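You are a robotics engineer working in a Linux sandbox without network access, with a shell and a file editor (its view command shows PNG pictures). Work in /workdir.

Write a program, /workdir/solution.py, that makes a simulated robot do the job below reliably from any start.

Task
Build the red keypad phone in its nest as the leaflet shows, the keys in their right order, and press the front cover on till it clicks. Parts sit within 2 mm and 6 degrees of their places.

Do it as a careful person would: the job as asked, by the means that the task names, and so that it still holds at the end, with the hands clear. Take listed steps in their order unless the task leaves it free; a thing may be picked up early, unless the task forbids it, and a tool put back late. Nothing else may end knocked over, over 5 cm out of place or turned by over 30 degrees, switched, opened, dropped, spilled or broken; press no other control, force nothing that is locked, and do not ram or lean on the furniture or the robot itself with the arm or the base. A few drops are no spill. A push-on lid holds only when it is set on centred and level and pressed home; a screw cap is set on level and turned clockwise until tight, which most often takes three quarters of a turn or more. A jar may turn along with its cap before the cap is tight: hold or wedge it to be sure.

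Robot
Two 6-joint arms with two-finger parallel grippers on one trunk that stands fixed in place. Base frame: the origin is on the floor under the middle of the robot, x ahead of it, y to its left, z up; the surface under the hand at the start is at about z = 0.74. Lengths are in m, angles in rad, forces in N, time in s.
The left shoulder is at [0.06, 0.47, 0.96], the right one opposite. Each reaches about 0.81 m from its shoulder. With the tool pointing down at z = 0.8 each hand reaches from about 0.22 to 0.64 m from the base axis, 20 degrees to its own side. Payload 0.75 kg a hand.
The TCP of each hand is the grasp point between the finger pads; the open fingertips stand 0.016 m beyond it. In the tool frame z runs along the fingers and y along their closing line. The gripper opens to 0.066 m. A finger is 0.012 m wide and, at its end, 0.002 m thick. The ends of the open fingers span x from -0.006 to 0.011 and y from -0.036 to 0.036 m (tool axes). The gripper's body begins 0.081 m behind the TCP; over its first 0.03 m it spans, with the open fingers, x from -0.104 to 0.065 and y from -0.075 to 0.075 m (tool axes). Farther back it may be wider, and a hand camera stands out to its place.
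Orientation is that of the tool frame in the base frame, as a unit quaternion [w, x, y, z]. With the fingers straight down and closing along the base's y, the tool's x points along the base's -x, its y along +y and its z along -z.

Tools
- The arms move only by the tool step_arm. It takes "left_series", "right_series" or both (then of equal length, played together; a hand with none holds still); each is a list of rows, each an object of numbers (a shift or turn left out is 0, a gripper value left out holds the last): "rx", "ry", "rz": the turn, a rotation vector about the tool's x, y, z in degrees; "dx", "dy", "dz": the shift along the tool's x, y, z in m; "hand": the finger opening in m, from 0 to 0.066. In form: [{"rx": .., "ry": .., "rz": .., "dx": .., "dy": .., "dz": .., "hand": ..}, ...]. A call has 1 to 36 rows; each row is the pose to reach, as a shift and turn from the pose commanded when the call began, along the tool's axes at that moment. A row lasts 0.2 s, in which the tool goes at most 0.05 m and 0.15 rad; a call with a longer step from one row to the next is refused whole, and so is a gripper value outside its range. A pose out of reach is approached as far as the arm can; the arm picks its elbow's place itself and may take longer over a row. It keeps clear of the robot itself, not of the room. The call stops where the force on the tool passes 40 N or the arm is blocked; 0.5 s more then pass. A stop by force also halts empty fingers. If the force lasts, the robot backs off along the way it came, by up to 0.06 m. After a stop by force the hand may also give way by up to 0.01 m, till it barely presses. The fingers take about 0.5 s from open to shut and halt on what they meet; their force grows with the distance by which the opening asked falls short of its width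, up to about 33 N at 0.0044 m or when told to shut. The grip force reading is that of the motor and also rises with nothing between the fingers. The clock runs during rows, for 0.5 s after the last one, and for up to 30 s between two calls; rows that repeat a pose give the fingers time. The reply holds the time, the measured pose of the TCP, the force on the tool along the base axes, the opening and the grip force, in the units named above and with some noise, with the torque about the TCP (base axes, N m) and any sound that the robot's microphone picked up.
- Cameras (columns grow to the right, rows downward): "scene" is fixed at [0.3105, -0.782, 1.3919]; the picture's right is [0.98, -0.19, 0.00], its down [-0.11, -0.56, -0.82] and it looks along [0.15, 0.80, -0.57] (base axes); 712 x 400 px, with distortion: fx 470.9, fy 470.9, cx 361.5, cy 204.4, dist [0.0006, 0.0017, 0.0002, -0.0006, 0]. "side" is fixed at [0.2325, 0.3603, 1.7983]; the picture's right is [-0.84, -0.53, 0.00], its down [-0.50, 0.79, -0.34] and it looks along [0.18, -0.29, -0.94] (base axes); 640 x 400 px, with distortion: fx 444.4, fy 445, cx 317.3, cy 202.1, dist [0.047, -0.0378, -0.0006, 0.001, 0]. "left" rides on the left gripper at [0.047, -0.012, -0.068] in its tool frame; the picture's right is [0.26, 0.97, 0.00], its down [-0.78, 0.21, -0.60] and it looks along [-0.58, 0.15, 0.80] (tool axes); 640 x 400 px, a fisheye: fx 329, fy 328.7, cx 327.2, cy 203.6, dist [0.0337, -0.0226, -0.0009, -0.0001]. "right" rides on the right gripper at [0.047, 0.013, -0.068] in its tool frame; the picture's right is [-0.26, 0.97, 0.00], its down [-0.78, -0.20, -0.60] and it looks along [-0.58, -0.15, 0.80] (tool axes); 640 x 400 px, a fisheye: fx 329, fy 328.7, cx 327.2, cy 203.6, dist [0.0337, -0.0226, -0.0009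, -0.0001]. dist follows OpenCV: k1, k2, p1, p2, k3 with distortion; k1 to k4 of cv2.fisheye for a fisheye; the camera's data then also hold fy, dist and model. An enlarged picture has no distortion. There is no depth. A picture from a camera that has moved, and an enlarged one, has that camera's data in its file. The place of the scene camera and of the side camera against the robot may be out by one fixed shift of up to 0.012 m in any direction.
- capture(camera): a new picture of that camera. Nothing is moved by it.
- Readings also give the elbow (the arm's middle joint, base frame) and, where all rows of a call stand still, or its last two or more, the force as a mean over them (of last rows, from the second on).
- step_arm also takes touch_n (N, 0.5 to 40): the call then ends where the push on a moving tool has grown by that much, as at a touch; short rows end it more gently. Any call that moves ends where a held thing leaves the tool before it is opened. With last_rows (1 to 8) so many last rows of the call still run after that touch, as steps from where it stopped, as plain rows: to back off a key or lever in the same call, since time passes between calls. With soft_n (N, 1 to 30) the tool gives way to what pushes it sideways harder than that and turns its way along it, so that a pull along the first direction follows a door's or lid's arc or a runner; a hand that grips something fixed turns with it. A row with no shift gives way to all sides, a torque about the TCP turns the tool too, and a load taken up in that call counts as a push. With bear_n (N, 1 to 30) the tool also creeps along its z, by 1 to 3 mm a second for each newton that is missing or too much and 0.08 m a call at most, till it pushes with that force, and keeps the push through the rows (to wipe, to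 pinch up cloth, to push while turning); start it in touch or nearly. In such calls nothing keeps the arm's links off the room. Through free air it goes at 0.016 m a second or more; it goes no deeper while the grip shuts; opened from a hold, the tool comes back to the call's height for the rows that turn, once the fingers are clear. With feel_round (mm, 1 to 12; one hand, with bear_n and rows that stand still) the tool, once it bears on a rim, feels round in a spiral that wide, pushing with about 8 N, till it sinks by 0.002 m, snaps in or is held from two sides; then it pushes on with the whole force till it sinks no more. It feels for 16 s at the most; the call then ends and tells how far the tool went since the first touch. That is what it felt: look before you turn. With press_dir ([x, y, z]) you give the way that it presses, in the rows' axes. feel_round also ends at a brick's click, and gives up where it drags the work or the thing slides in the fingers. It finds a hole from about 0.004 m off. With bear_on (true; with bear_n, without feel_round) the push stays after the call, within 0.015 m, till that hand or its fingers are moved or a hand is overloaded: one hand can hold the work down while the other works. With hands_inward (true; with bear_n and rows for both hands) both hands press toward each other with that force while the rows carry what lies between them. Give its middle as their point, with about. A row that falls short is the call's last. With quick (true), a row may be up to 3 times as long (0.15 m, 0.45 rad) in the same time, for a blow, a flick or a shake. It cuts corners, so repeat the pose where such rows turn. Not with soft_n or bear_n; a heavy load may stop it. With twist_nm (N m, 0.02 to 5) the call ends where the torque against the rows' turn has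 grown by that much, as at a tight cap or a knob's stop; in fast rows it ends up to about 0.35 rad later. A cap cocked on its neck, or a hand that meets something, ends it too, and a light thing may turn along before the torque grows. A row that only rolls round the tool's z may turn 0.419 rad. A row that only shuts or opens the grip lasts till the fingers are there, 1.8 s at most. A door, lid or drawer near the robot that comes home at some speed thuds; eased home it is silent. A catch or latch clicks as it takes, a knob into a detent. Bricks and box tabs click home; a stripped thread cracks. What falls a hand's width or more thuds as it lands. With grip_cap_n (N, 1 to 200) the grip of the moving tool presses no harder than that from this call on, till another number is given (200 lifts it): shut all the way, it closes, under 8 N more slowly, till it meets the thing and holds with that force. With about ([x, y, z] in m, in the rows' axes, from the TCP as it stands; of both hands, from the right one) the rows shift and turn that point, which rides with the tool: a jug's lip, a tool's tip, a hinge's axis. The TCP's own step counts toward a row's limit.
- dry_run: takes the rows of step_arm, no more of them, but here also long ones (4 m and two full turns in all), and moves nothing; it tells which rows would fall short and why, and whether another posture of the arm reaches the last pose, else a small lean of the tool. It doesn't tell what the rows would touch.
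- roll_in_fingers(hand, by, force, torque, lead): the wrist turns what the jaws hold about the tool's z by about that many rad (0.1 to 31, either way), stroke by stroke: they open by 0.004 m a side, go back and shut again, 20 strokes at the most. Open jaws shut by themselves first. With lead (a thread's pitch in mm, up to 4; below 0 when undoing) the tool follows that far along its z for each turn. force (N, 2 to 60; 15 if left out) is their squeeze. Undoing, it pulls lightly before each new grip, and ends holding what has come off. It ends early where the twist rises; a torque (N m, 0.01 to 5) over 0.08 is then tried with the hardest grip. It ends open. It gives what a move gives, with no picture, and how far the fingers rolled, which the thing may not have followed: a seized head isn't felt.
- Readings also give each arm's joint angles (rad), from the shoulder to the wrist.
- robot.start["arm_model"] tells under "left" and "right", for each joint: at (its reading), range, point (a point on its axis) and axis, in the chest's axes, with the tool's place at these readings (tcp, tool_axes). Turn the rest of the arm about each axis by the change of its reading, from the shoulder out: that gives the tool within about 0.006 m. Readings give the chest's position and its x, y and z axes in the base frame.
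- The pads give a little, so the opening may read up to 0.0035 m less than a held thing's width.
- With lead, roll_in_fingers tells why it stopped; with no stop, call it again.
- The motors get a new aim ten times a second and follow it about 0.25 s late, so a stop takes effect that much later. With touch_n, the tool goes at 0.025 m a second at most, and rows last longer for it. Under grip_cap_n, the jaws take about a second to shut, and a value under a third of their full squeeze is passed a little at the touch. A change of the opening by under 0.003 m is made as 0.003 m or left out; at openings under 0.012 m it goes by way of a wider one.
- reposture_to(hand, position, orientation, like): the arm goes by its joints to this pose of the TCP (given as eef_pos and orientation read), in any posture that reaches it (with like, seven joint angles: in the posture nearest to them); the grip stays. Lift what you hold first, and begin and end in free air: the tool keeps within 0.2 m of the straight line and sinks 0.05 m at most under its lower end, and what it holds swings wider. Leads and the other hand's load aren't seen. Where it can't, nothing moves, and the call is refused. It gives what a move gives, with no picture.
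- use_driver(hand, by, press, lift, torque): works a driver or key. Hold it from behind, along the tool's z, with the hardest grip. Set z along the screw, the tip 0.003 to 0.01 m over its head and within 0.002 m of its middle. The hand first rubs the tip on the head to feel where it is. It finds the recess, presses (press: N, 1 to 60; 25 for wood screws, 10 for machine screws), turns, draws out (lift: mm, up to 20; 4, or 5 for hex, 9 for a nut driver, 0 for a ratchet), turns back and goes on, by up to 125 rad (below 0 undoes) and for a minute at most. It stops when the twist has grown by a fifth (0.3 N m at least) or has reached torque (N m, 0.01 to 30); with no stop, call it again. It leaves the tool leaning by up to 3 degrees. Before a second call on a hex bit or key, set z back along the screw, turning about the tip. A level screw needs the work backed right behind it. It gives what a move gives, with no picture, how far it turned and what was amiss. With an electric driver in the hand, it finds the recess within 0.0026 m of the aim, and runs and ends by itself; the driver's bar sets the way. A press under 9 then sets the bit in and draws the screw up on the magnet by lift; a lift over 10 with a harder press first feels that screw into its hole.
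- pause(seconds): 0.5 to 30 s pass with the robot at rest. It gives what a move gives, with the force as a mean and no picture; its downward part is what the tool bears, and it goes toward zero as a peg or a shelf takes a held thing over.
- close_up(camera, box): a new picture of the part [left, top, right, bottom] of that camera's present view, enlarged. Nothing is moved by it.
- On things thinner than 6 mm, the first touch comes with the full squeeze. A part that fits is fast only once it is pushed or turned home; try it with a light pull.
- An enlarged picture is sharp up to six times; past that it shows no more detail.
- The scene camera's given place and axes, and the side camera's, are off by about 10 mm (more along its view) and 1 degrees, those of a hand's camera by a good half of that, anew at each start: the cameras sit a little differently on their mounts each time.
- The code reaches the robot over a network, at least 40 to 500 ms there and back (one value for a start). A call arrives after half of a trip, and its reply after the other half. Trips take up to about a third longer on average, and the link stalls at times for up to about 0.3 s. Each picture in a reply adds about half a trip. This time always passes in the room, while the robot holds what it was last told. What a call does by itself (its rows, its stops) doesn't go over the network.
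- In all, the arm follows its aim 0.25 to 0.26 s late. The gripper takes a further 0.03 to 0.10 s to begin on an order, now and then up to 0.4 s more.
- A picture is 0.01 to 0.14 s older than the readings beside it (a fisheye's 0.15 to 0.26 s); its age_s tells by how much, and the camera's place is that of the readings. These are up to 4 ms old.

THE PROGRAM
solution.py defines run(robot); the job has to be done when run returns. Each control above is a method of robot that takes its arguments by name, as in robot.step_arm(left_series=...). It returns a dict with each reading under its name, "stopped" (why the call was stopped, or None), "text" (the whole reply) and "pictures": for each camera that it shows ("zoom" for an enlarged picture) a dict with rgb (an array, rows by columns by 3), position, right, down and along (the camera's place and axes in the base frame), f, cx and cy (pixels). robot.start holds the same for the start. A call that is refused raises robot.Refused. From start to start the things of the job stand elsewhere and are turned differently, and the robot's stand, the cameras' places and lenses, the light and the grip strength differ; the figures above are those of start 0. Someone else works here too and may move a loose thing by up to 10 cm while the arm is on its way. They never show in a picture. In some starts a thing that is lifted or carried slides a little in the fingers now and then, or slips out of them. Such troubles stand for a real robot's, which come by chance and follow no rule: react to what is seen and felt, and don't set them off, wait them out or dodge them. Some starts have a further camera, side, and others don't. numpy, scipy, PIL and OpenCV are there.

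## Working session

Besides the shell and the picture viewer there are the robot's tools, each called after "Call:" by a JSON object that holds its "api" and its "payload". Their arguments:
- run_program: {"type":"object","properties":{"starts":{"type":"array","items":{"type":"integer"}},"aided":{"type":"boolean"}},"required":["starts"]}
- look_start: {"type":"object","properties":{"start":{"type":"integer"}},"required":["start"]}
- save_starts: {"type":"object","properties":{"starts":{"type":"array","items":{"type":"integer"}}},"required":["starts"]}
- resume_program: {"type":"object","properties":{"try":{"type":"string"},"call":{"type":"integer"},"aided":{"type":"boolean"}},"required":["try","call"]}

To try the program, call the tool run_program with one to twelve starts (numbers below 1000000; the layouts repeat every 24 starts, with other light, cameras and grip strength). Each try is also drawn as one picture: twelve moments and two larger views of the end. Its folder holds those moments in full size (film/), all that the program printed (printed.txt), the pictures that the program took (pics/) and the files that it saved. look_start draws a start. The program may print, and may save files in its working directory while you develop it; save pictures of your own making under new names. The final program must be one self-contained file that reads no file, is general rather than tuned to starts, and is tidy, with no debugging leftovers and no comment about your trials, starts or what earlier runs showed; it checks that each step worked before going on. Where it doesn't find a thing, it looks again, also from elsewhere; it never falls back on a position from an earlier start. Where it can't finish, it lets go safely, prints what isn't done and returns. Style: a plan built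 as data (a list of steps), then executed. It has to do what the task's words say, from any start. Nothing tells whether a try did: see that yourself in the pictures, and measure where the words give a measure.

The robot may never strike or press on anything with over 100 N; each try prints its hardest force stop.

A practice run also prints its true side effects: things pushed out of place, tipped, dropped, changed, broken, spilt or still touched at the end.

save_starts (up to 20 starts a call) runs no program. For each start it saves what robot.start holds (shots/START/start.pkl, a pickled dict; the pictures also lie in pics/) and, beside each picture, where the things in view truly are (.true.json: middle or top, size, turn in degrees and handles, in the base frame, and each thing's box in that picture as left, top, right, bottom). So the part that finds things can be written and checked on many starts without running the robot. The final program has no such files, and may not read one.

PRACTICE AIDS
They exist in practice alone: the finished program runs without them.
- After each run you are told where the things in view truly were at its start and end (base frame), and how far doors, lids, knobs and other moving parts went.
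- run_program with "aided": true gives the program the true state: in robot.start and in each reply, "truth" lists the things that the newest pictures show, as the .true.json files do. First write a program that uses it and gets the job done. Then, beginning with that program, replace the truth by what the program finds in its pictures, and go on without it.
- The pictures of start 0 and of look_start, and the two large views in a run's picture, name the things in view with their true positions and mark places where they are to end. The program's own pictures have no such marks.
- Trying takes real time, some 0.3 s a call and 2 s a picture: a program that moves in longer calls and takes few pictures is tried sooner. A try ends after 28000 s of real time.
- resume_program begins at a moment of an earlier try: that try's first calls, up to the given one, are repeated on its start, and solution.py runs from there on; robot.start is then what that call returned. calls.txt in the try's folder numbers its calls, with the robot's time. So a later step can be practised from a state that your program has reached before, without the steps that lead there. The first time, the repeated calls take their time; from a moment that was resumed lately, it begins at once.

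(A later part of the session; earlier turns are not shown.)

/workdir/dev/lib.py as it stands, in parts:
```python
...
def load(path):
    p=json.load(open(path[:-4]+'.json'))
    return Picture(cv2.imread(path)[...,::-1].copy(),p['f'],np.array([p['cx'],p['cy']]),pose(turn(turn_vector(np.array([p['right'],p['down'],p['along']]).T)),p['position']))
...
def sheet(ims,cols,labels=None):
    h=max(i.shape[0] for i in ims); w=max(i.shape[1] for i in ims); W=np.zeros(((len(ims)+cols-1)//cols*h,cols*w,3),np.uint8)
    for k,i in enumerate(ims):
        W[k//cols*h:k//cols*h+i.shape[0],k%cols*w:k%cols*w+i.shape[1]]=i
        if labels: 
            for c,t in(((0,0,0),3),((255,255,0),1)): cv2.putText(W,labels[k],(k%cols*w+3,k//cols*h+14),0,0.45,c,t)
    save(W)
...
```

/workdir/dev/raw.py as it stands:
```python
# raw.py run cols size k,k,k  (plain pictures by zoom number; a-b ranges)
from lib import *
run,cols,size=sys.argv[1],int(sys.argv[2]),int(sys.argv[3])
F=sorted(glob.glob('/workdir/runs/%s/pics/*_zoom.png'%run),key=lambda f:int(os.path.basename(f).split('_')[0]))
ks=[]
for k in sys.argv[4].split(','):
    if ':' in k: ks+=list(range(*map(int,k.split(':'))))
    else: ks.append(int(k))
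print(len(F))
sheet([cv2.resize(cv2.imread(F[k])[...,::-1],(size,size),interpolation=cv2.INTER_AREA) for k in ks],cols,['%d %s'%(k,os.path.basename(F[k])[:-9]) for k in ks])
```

```bash
cd /workdir/dev; export OMP_NUM_THREADS=1 OPENBLAS_NUM_THREADS=1; cat > q10.py <<'E'
from lib import *
ims=[];lab=[]
for s in (479,438,439,441,442):
    F=sorted(glob.glob('/workdir/runs/051_start%d/pics/*_zoom.png'%s),key=lambda f:int(os.path.basename(f).split('_')[0]))
    C=[]
    for f in F[40:]:
        p=json.load(open(f[:-4]+'.json')); im=cv2.imread(f); h,w=im.shape[:2]
        R=np.array([p['right'],p['down'],p['along']]).T; ray=R@np.array([(w/2-p['cx'])/p['f'],(h/2-p['cy'])/p['f'],1]); o=np.array(p['position'])
        hit=o+ray*(0.76-o[2])/ray[2]
        if np.hypot(hit[0]-0.537,hit[1]-0.028)<0.045 and np.linalg.norm(hit-o)>0.145:
            hsv=cv2.cvtColor(im,cv2.COLOR_BGR2HSV); red=(((hsv[...,0]<8)|(hsv[...,0]>170))&(hsv[...,1]>120)).mean()
            green=((hsv[...,0]>45)&(hsv[...,0]<78)&(hsv[...,1]>70)).mean(); C.append((f,red,green))
    first=next(i for i,c in enumerate(C) if c[2]>0.03 and c[1]<0.05)
    last=max(i for i,c in enumerate(C) if c[1]<0.05)
    for tag,i in (('before board',first-2),('before cover',last-1),('end',len(C)-2)):
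        ims.append(cv2.resize(cv2.imread(C[i][0])[...,::-1],(330,330),interpolation=cv2.INTER_AREA)); lab.append('%d %s'%(s,tag))
order=[3*k+r for r in range(3) for k in range(5)]
sheet([ims[i] for i in order],5,[lab[i] for i in order])
E
python q10.py; for s in 479 435 436 437 438 439 440 441 442 443; do wc -c < ../runs/051_start$s/printed.txt; done | tr '\n' ' '; md5sum ../solution.py ../runs/051_start443/solution.py
```

```text
0 0 0 0 0 0 0 0 0 0 a6a0deebdc7e793331fcdc737a447006  ../solution.py
a6a0deebdc7e793331fcdc737a447006  ../runs/051_start443/solution.py
```

View /workdir/dev/v.png

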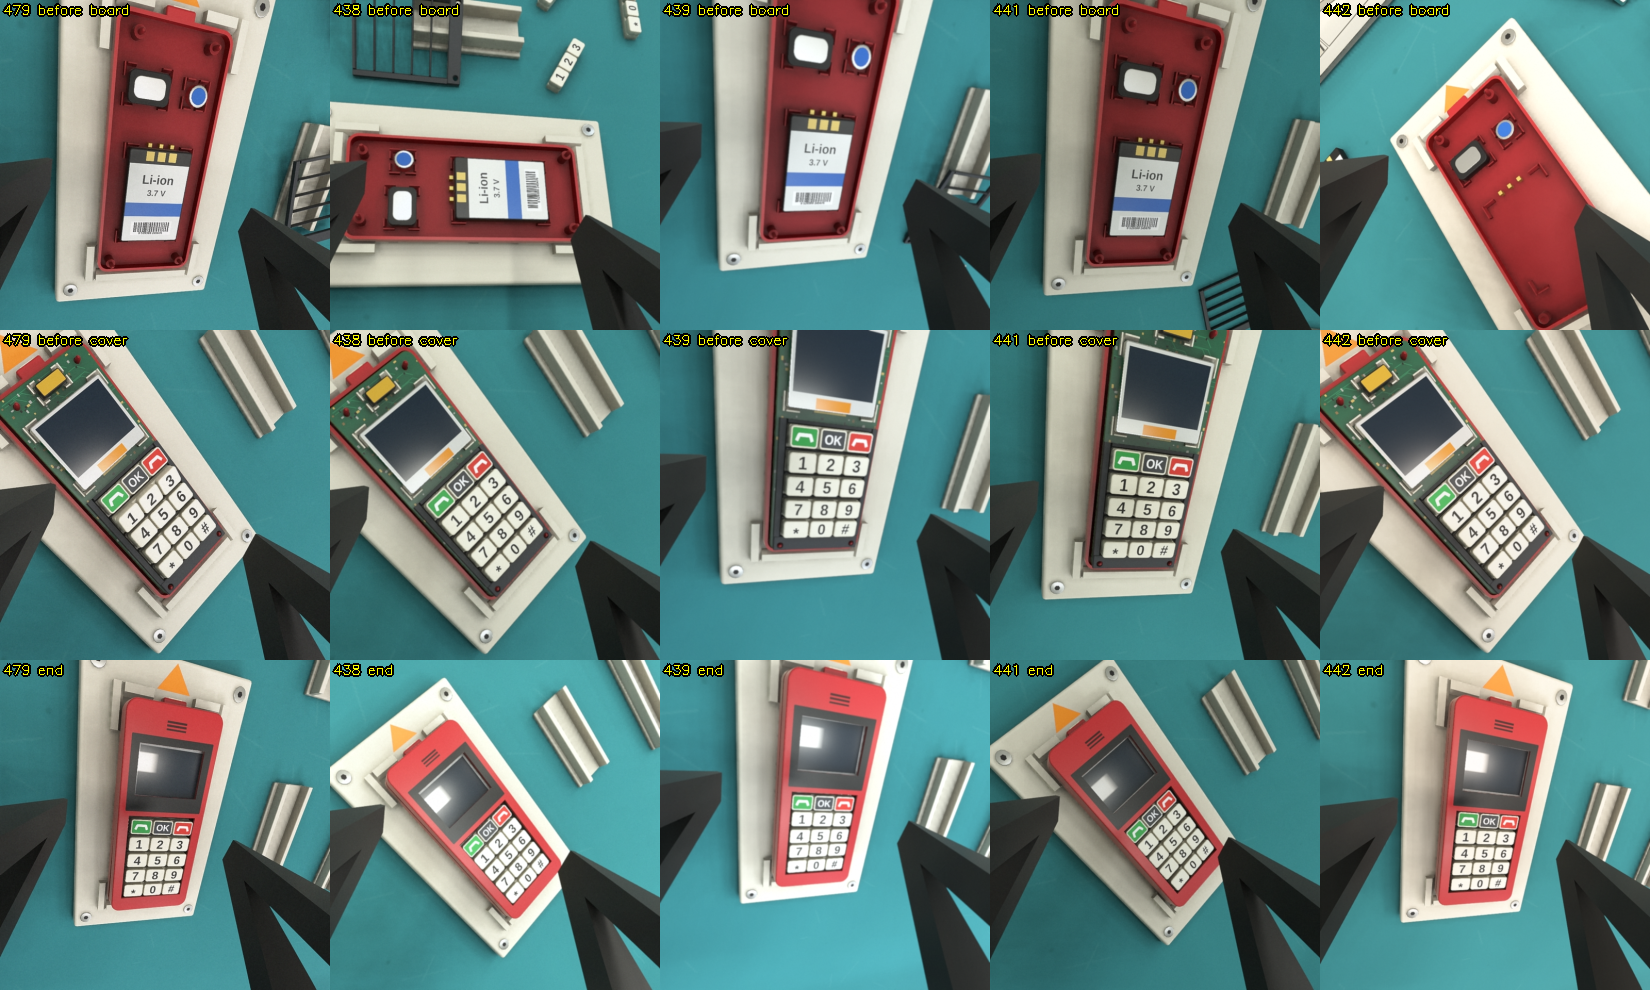

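```bash
cd /workdir/dev; export OMP_NUM_THREADS=1 OPENBLAS_NUM_THREADS=1; sed -e "s/for s in (479,438,439,441,442)/for s in (439,441)/" -e "s/(('before board',first-2),('before cover',last-1),('end',len(C)-2))/(('before cover',last),('before cover',last-2),('before cover',last-4))/" -e "s/^order=.*/order=range(6)/" -e "s/,5,\[lab/,6,[lab/" -e "s/(330,330)/(300,300)/" q10.py > q11.py; python q11.py; cp v.png v1.png; n=$(ls ../runs/051_start440/pics/*_zoom.png | wc -l); python raw.py 051_start440 16 110 42:$n; cp v.png v2.png; n=$(ls ../runs/051_start442/pics/*_zoom.png | wc -l); python raw.py 051_start442 16 110 42:$n; for s in 479 435 436 437 438 439 440 441 442 443; do ls ../runs/051_start$s/pics/*_zoom.png | wc -l; done | tr '\n' ' '
```

```text
218
206
182 181 206 180 183 183 218 191 206 187 
```

View /workdir/dev/v1.png

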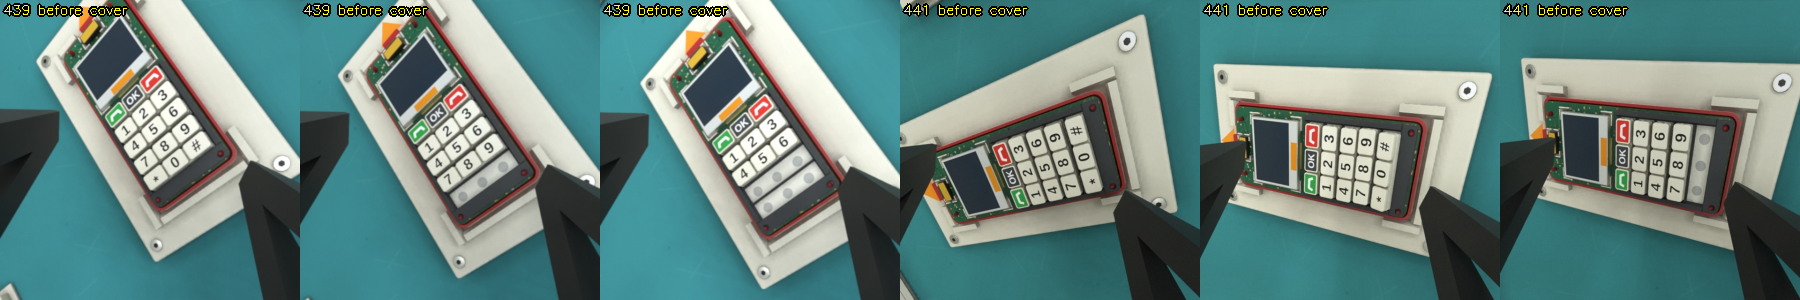

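View /workdir/dev/v2.png

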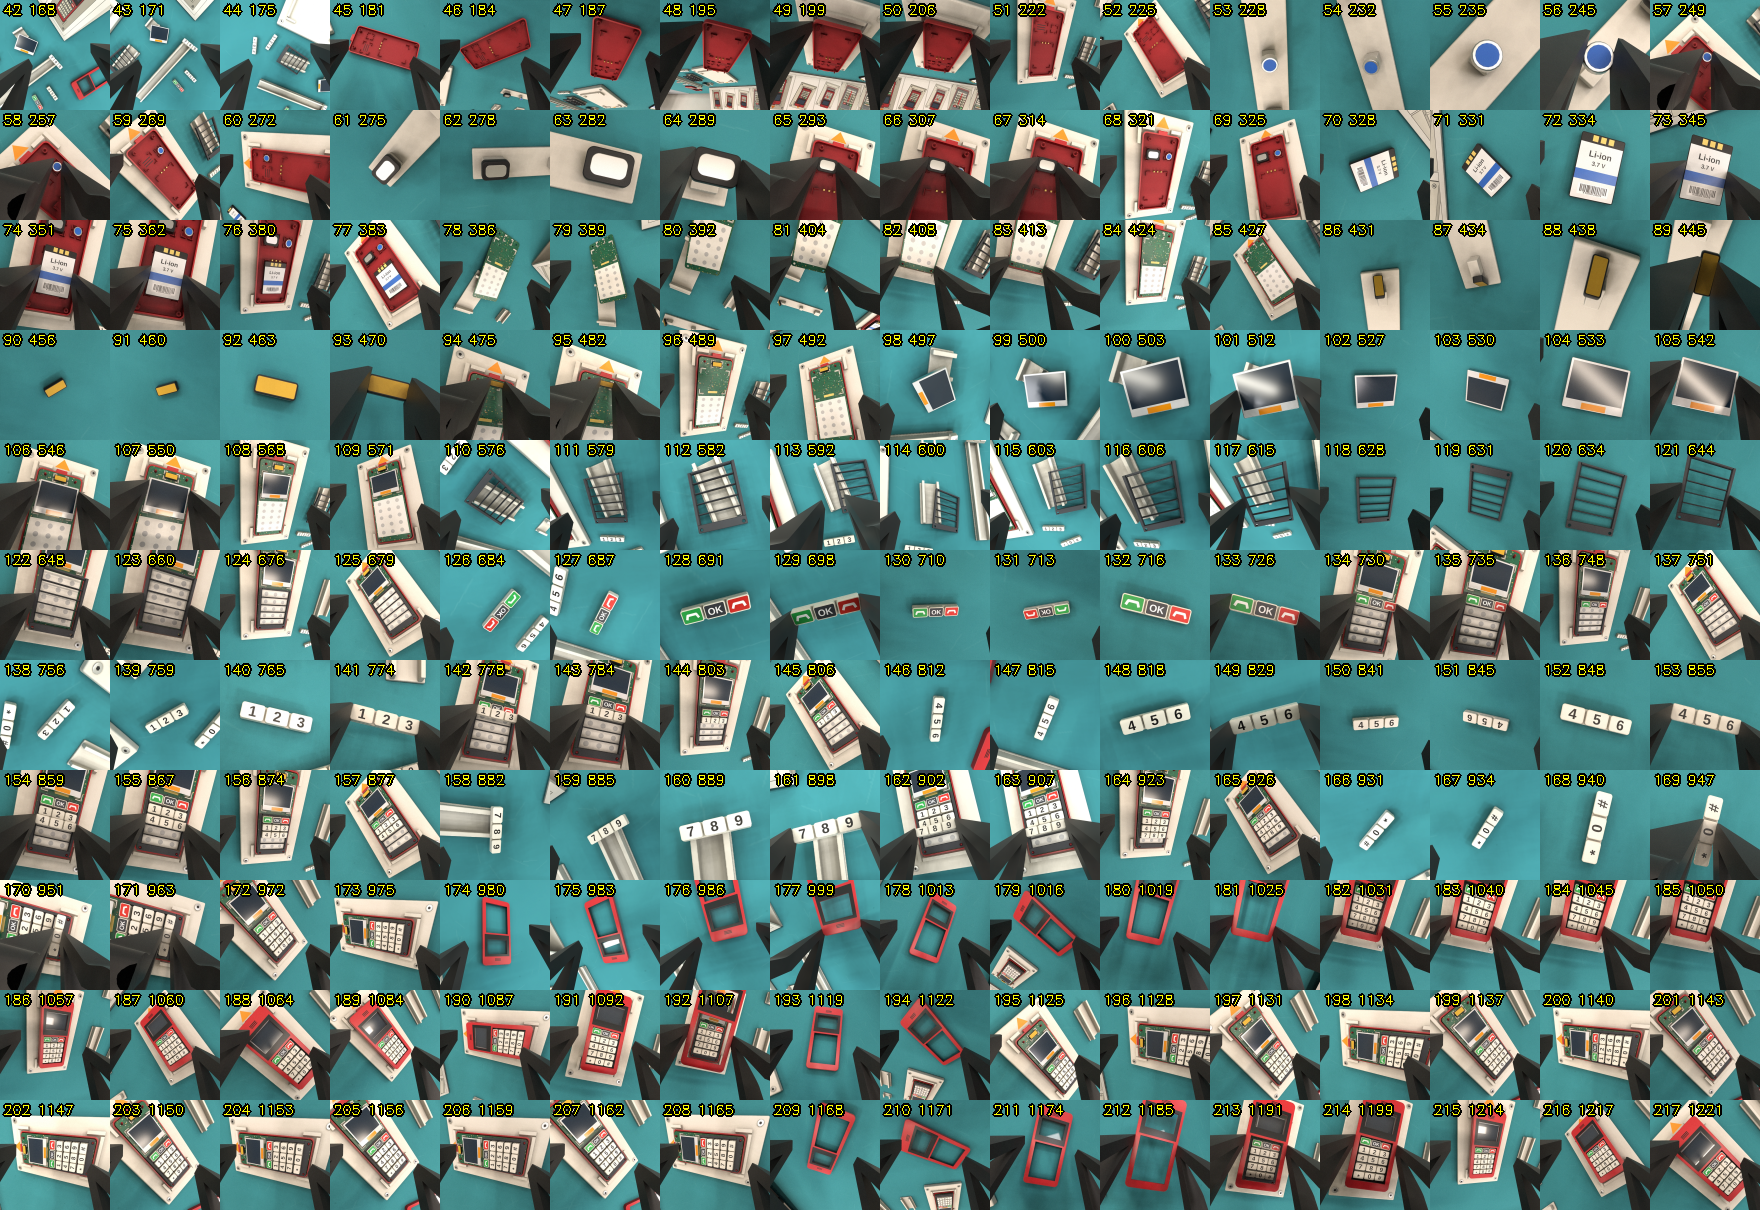

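View /workdir/dev/v.png

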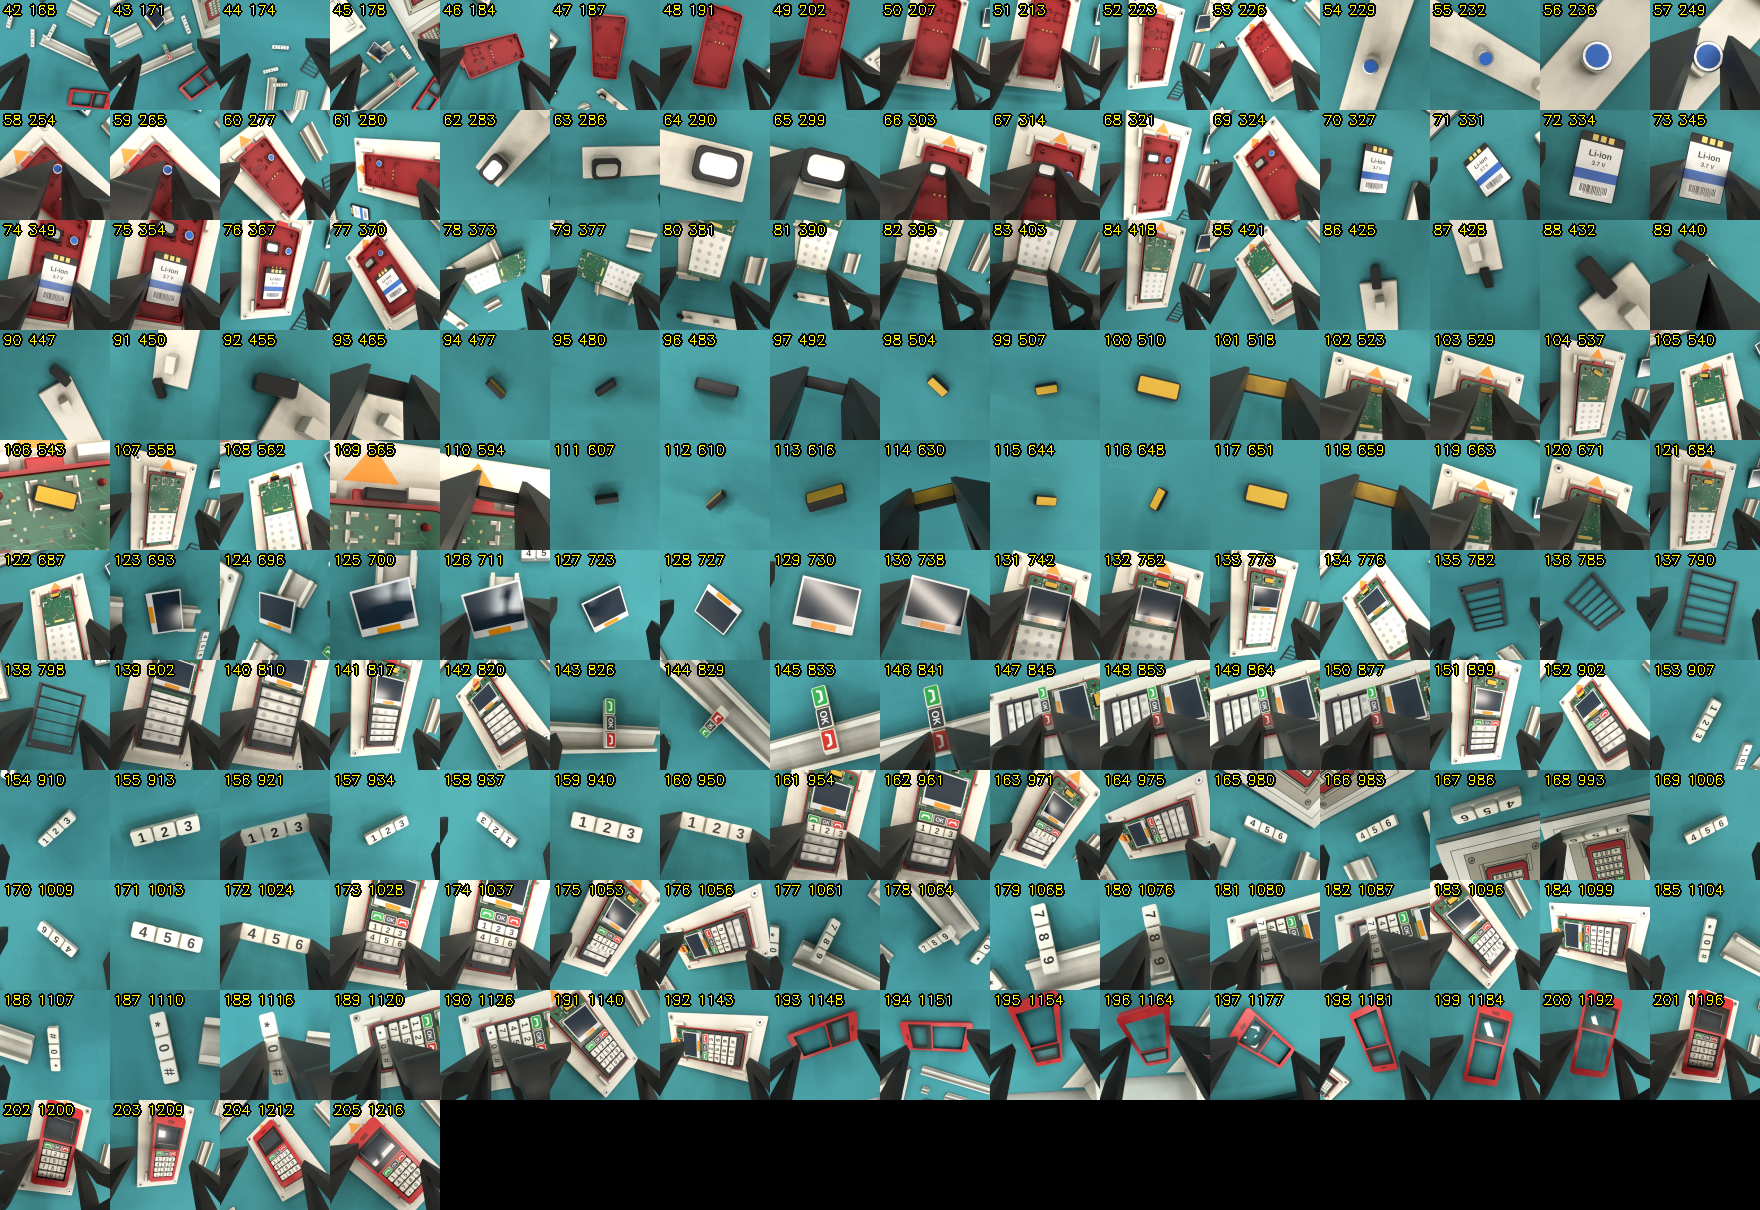

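```bash
cd /workdir/dev; export OMP_NUM_THREADS=1 OPENBLAS_NUM_THREADS=1; python raw.py 051_start436 16 110 42:206; md5sum ../solution.py /tmp/solution_051.py; grep -c -E "open\(|pickle|truth" ../solution.py
```

```text
206
a6a0deebdc7e793331fcdc737a447006  ../solution.py
a6a0deebdc7e793331fcdc737a447006  /tmp/solution_051.py
0
```

View /workdir/dev/v.png

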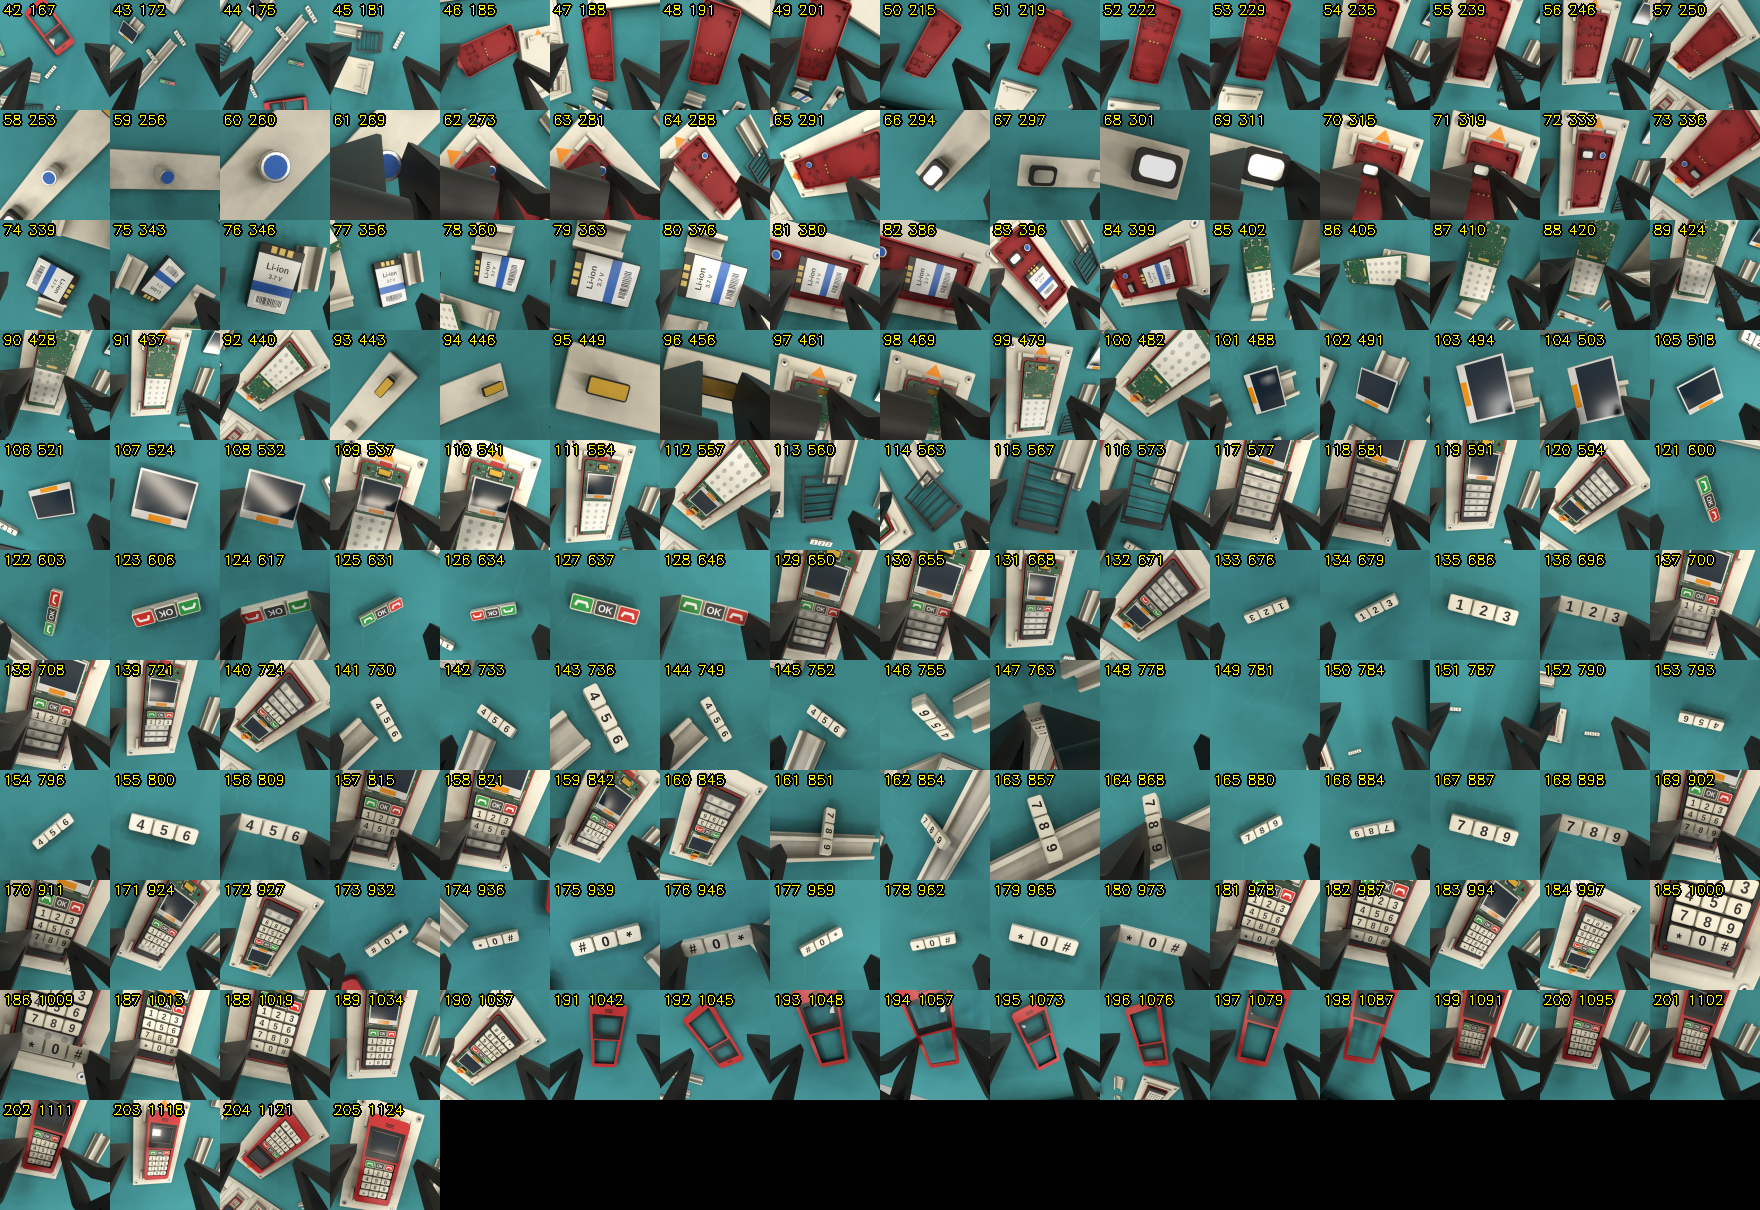

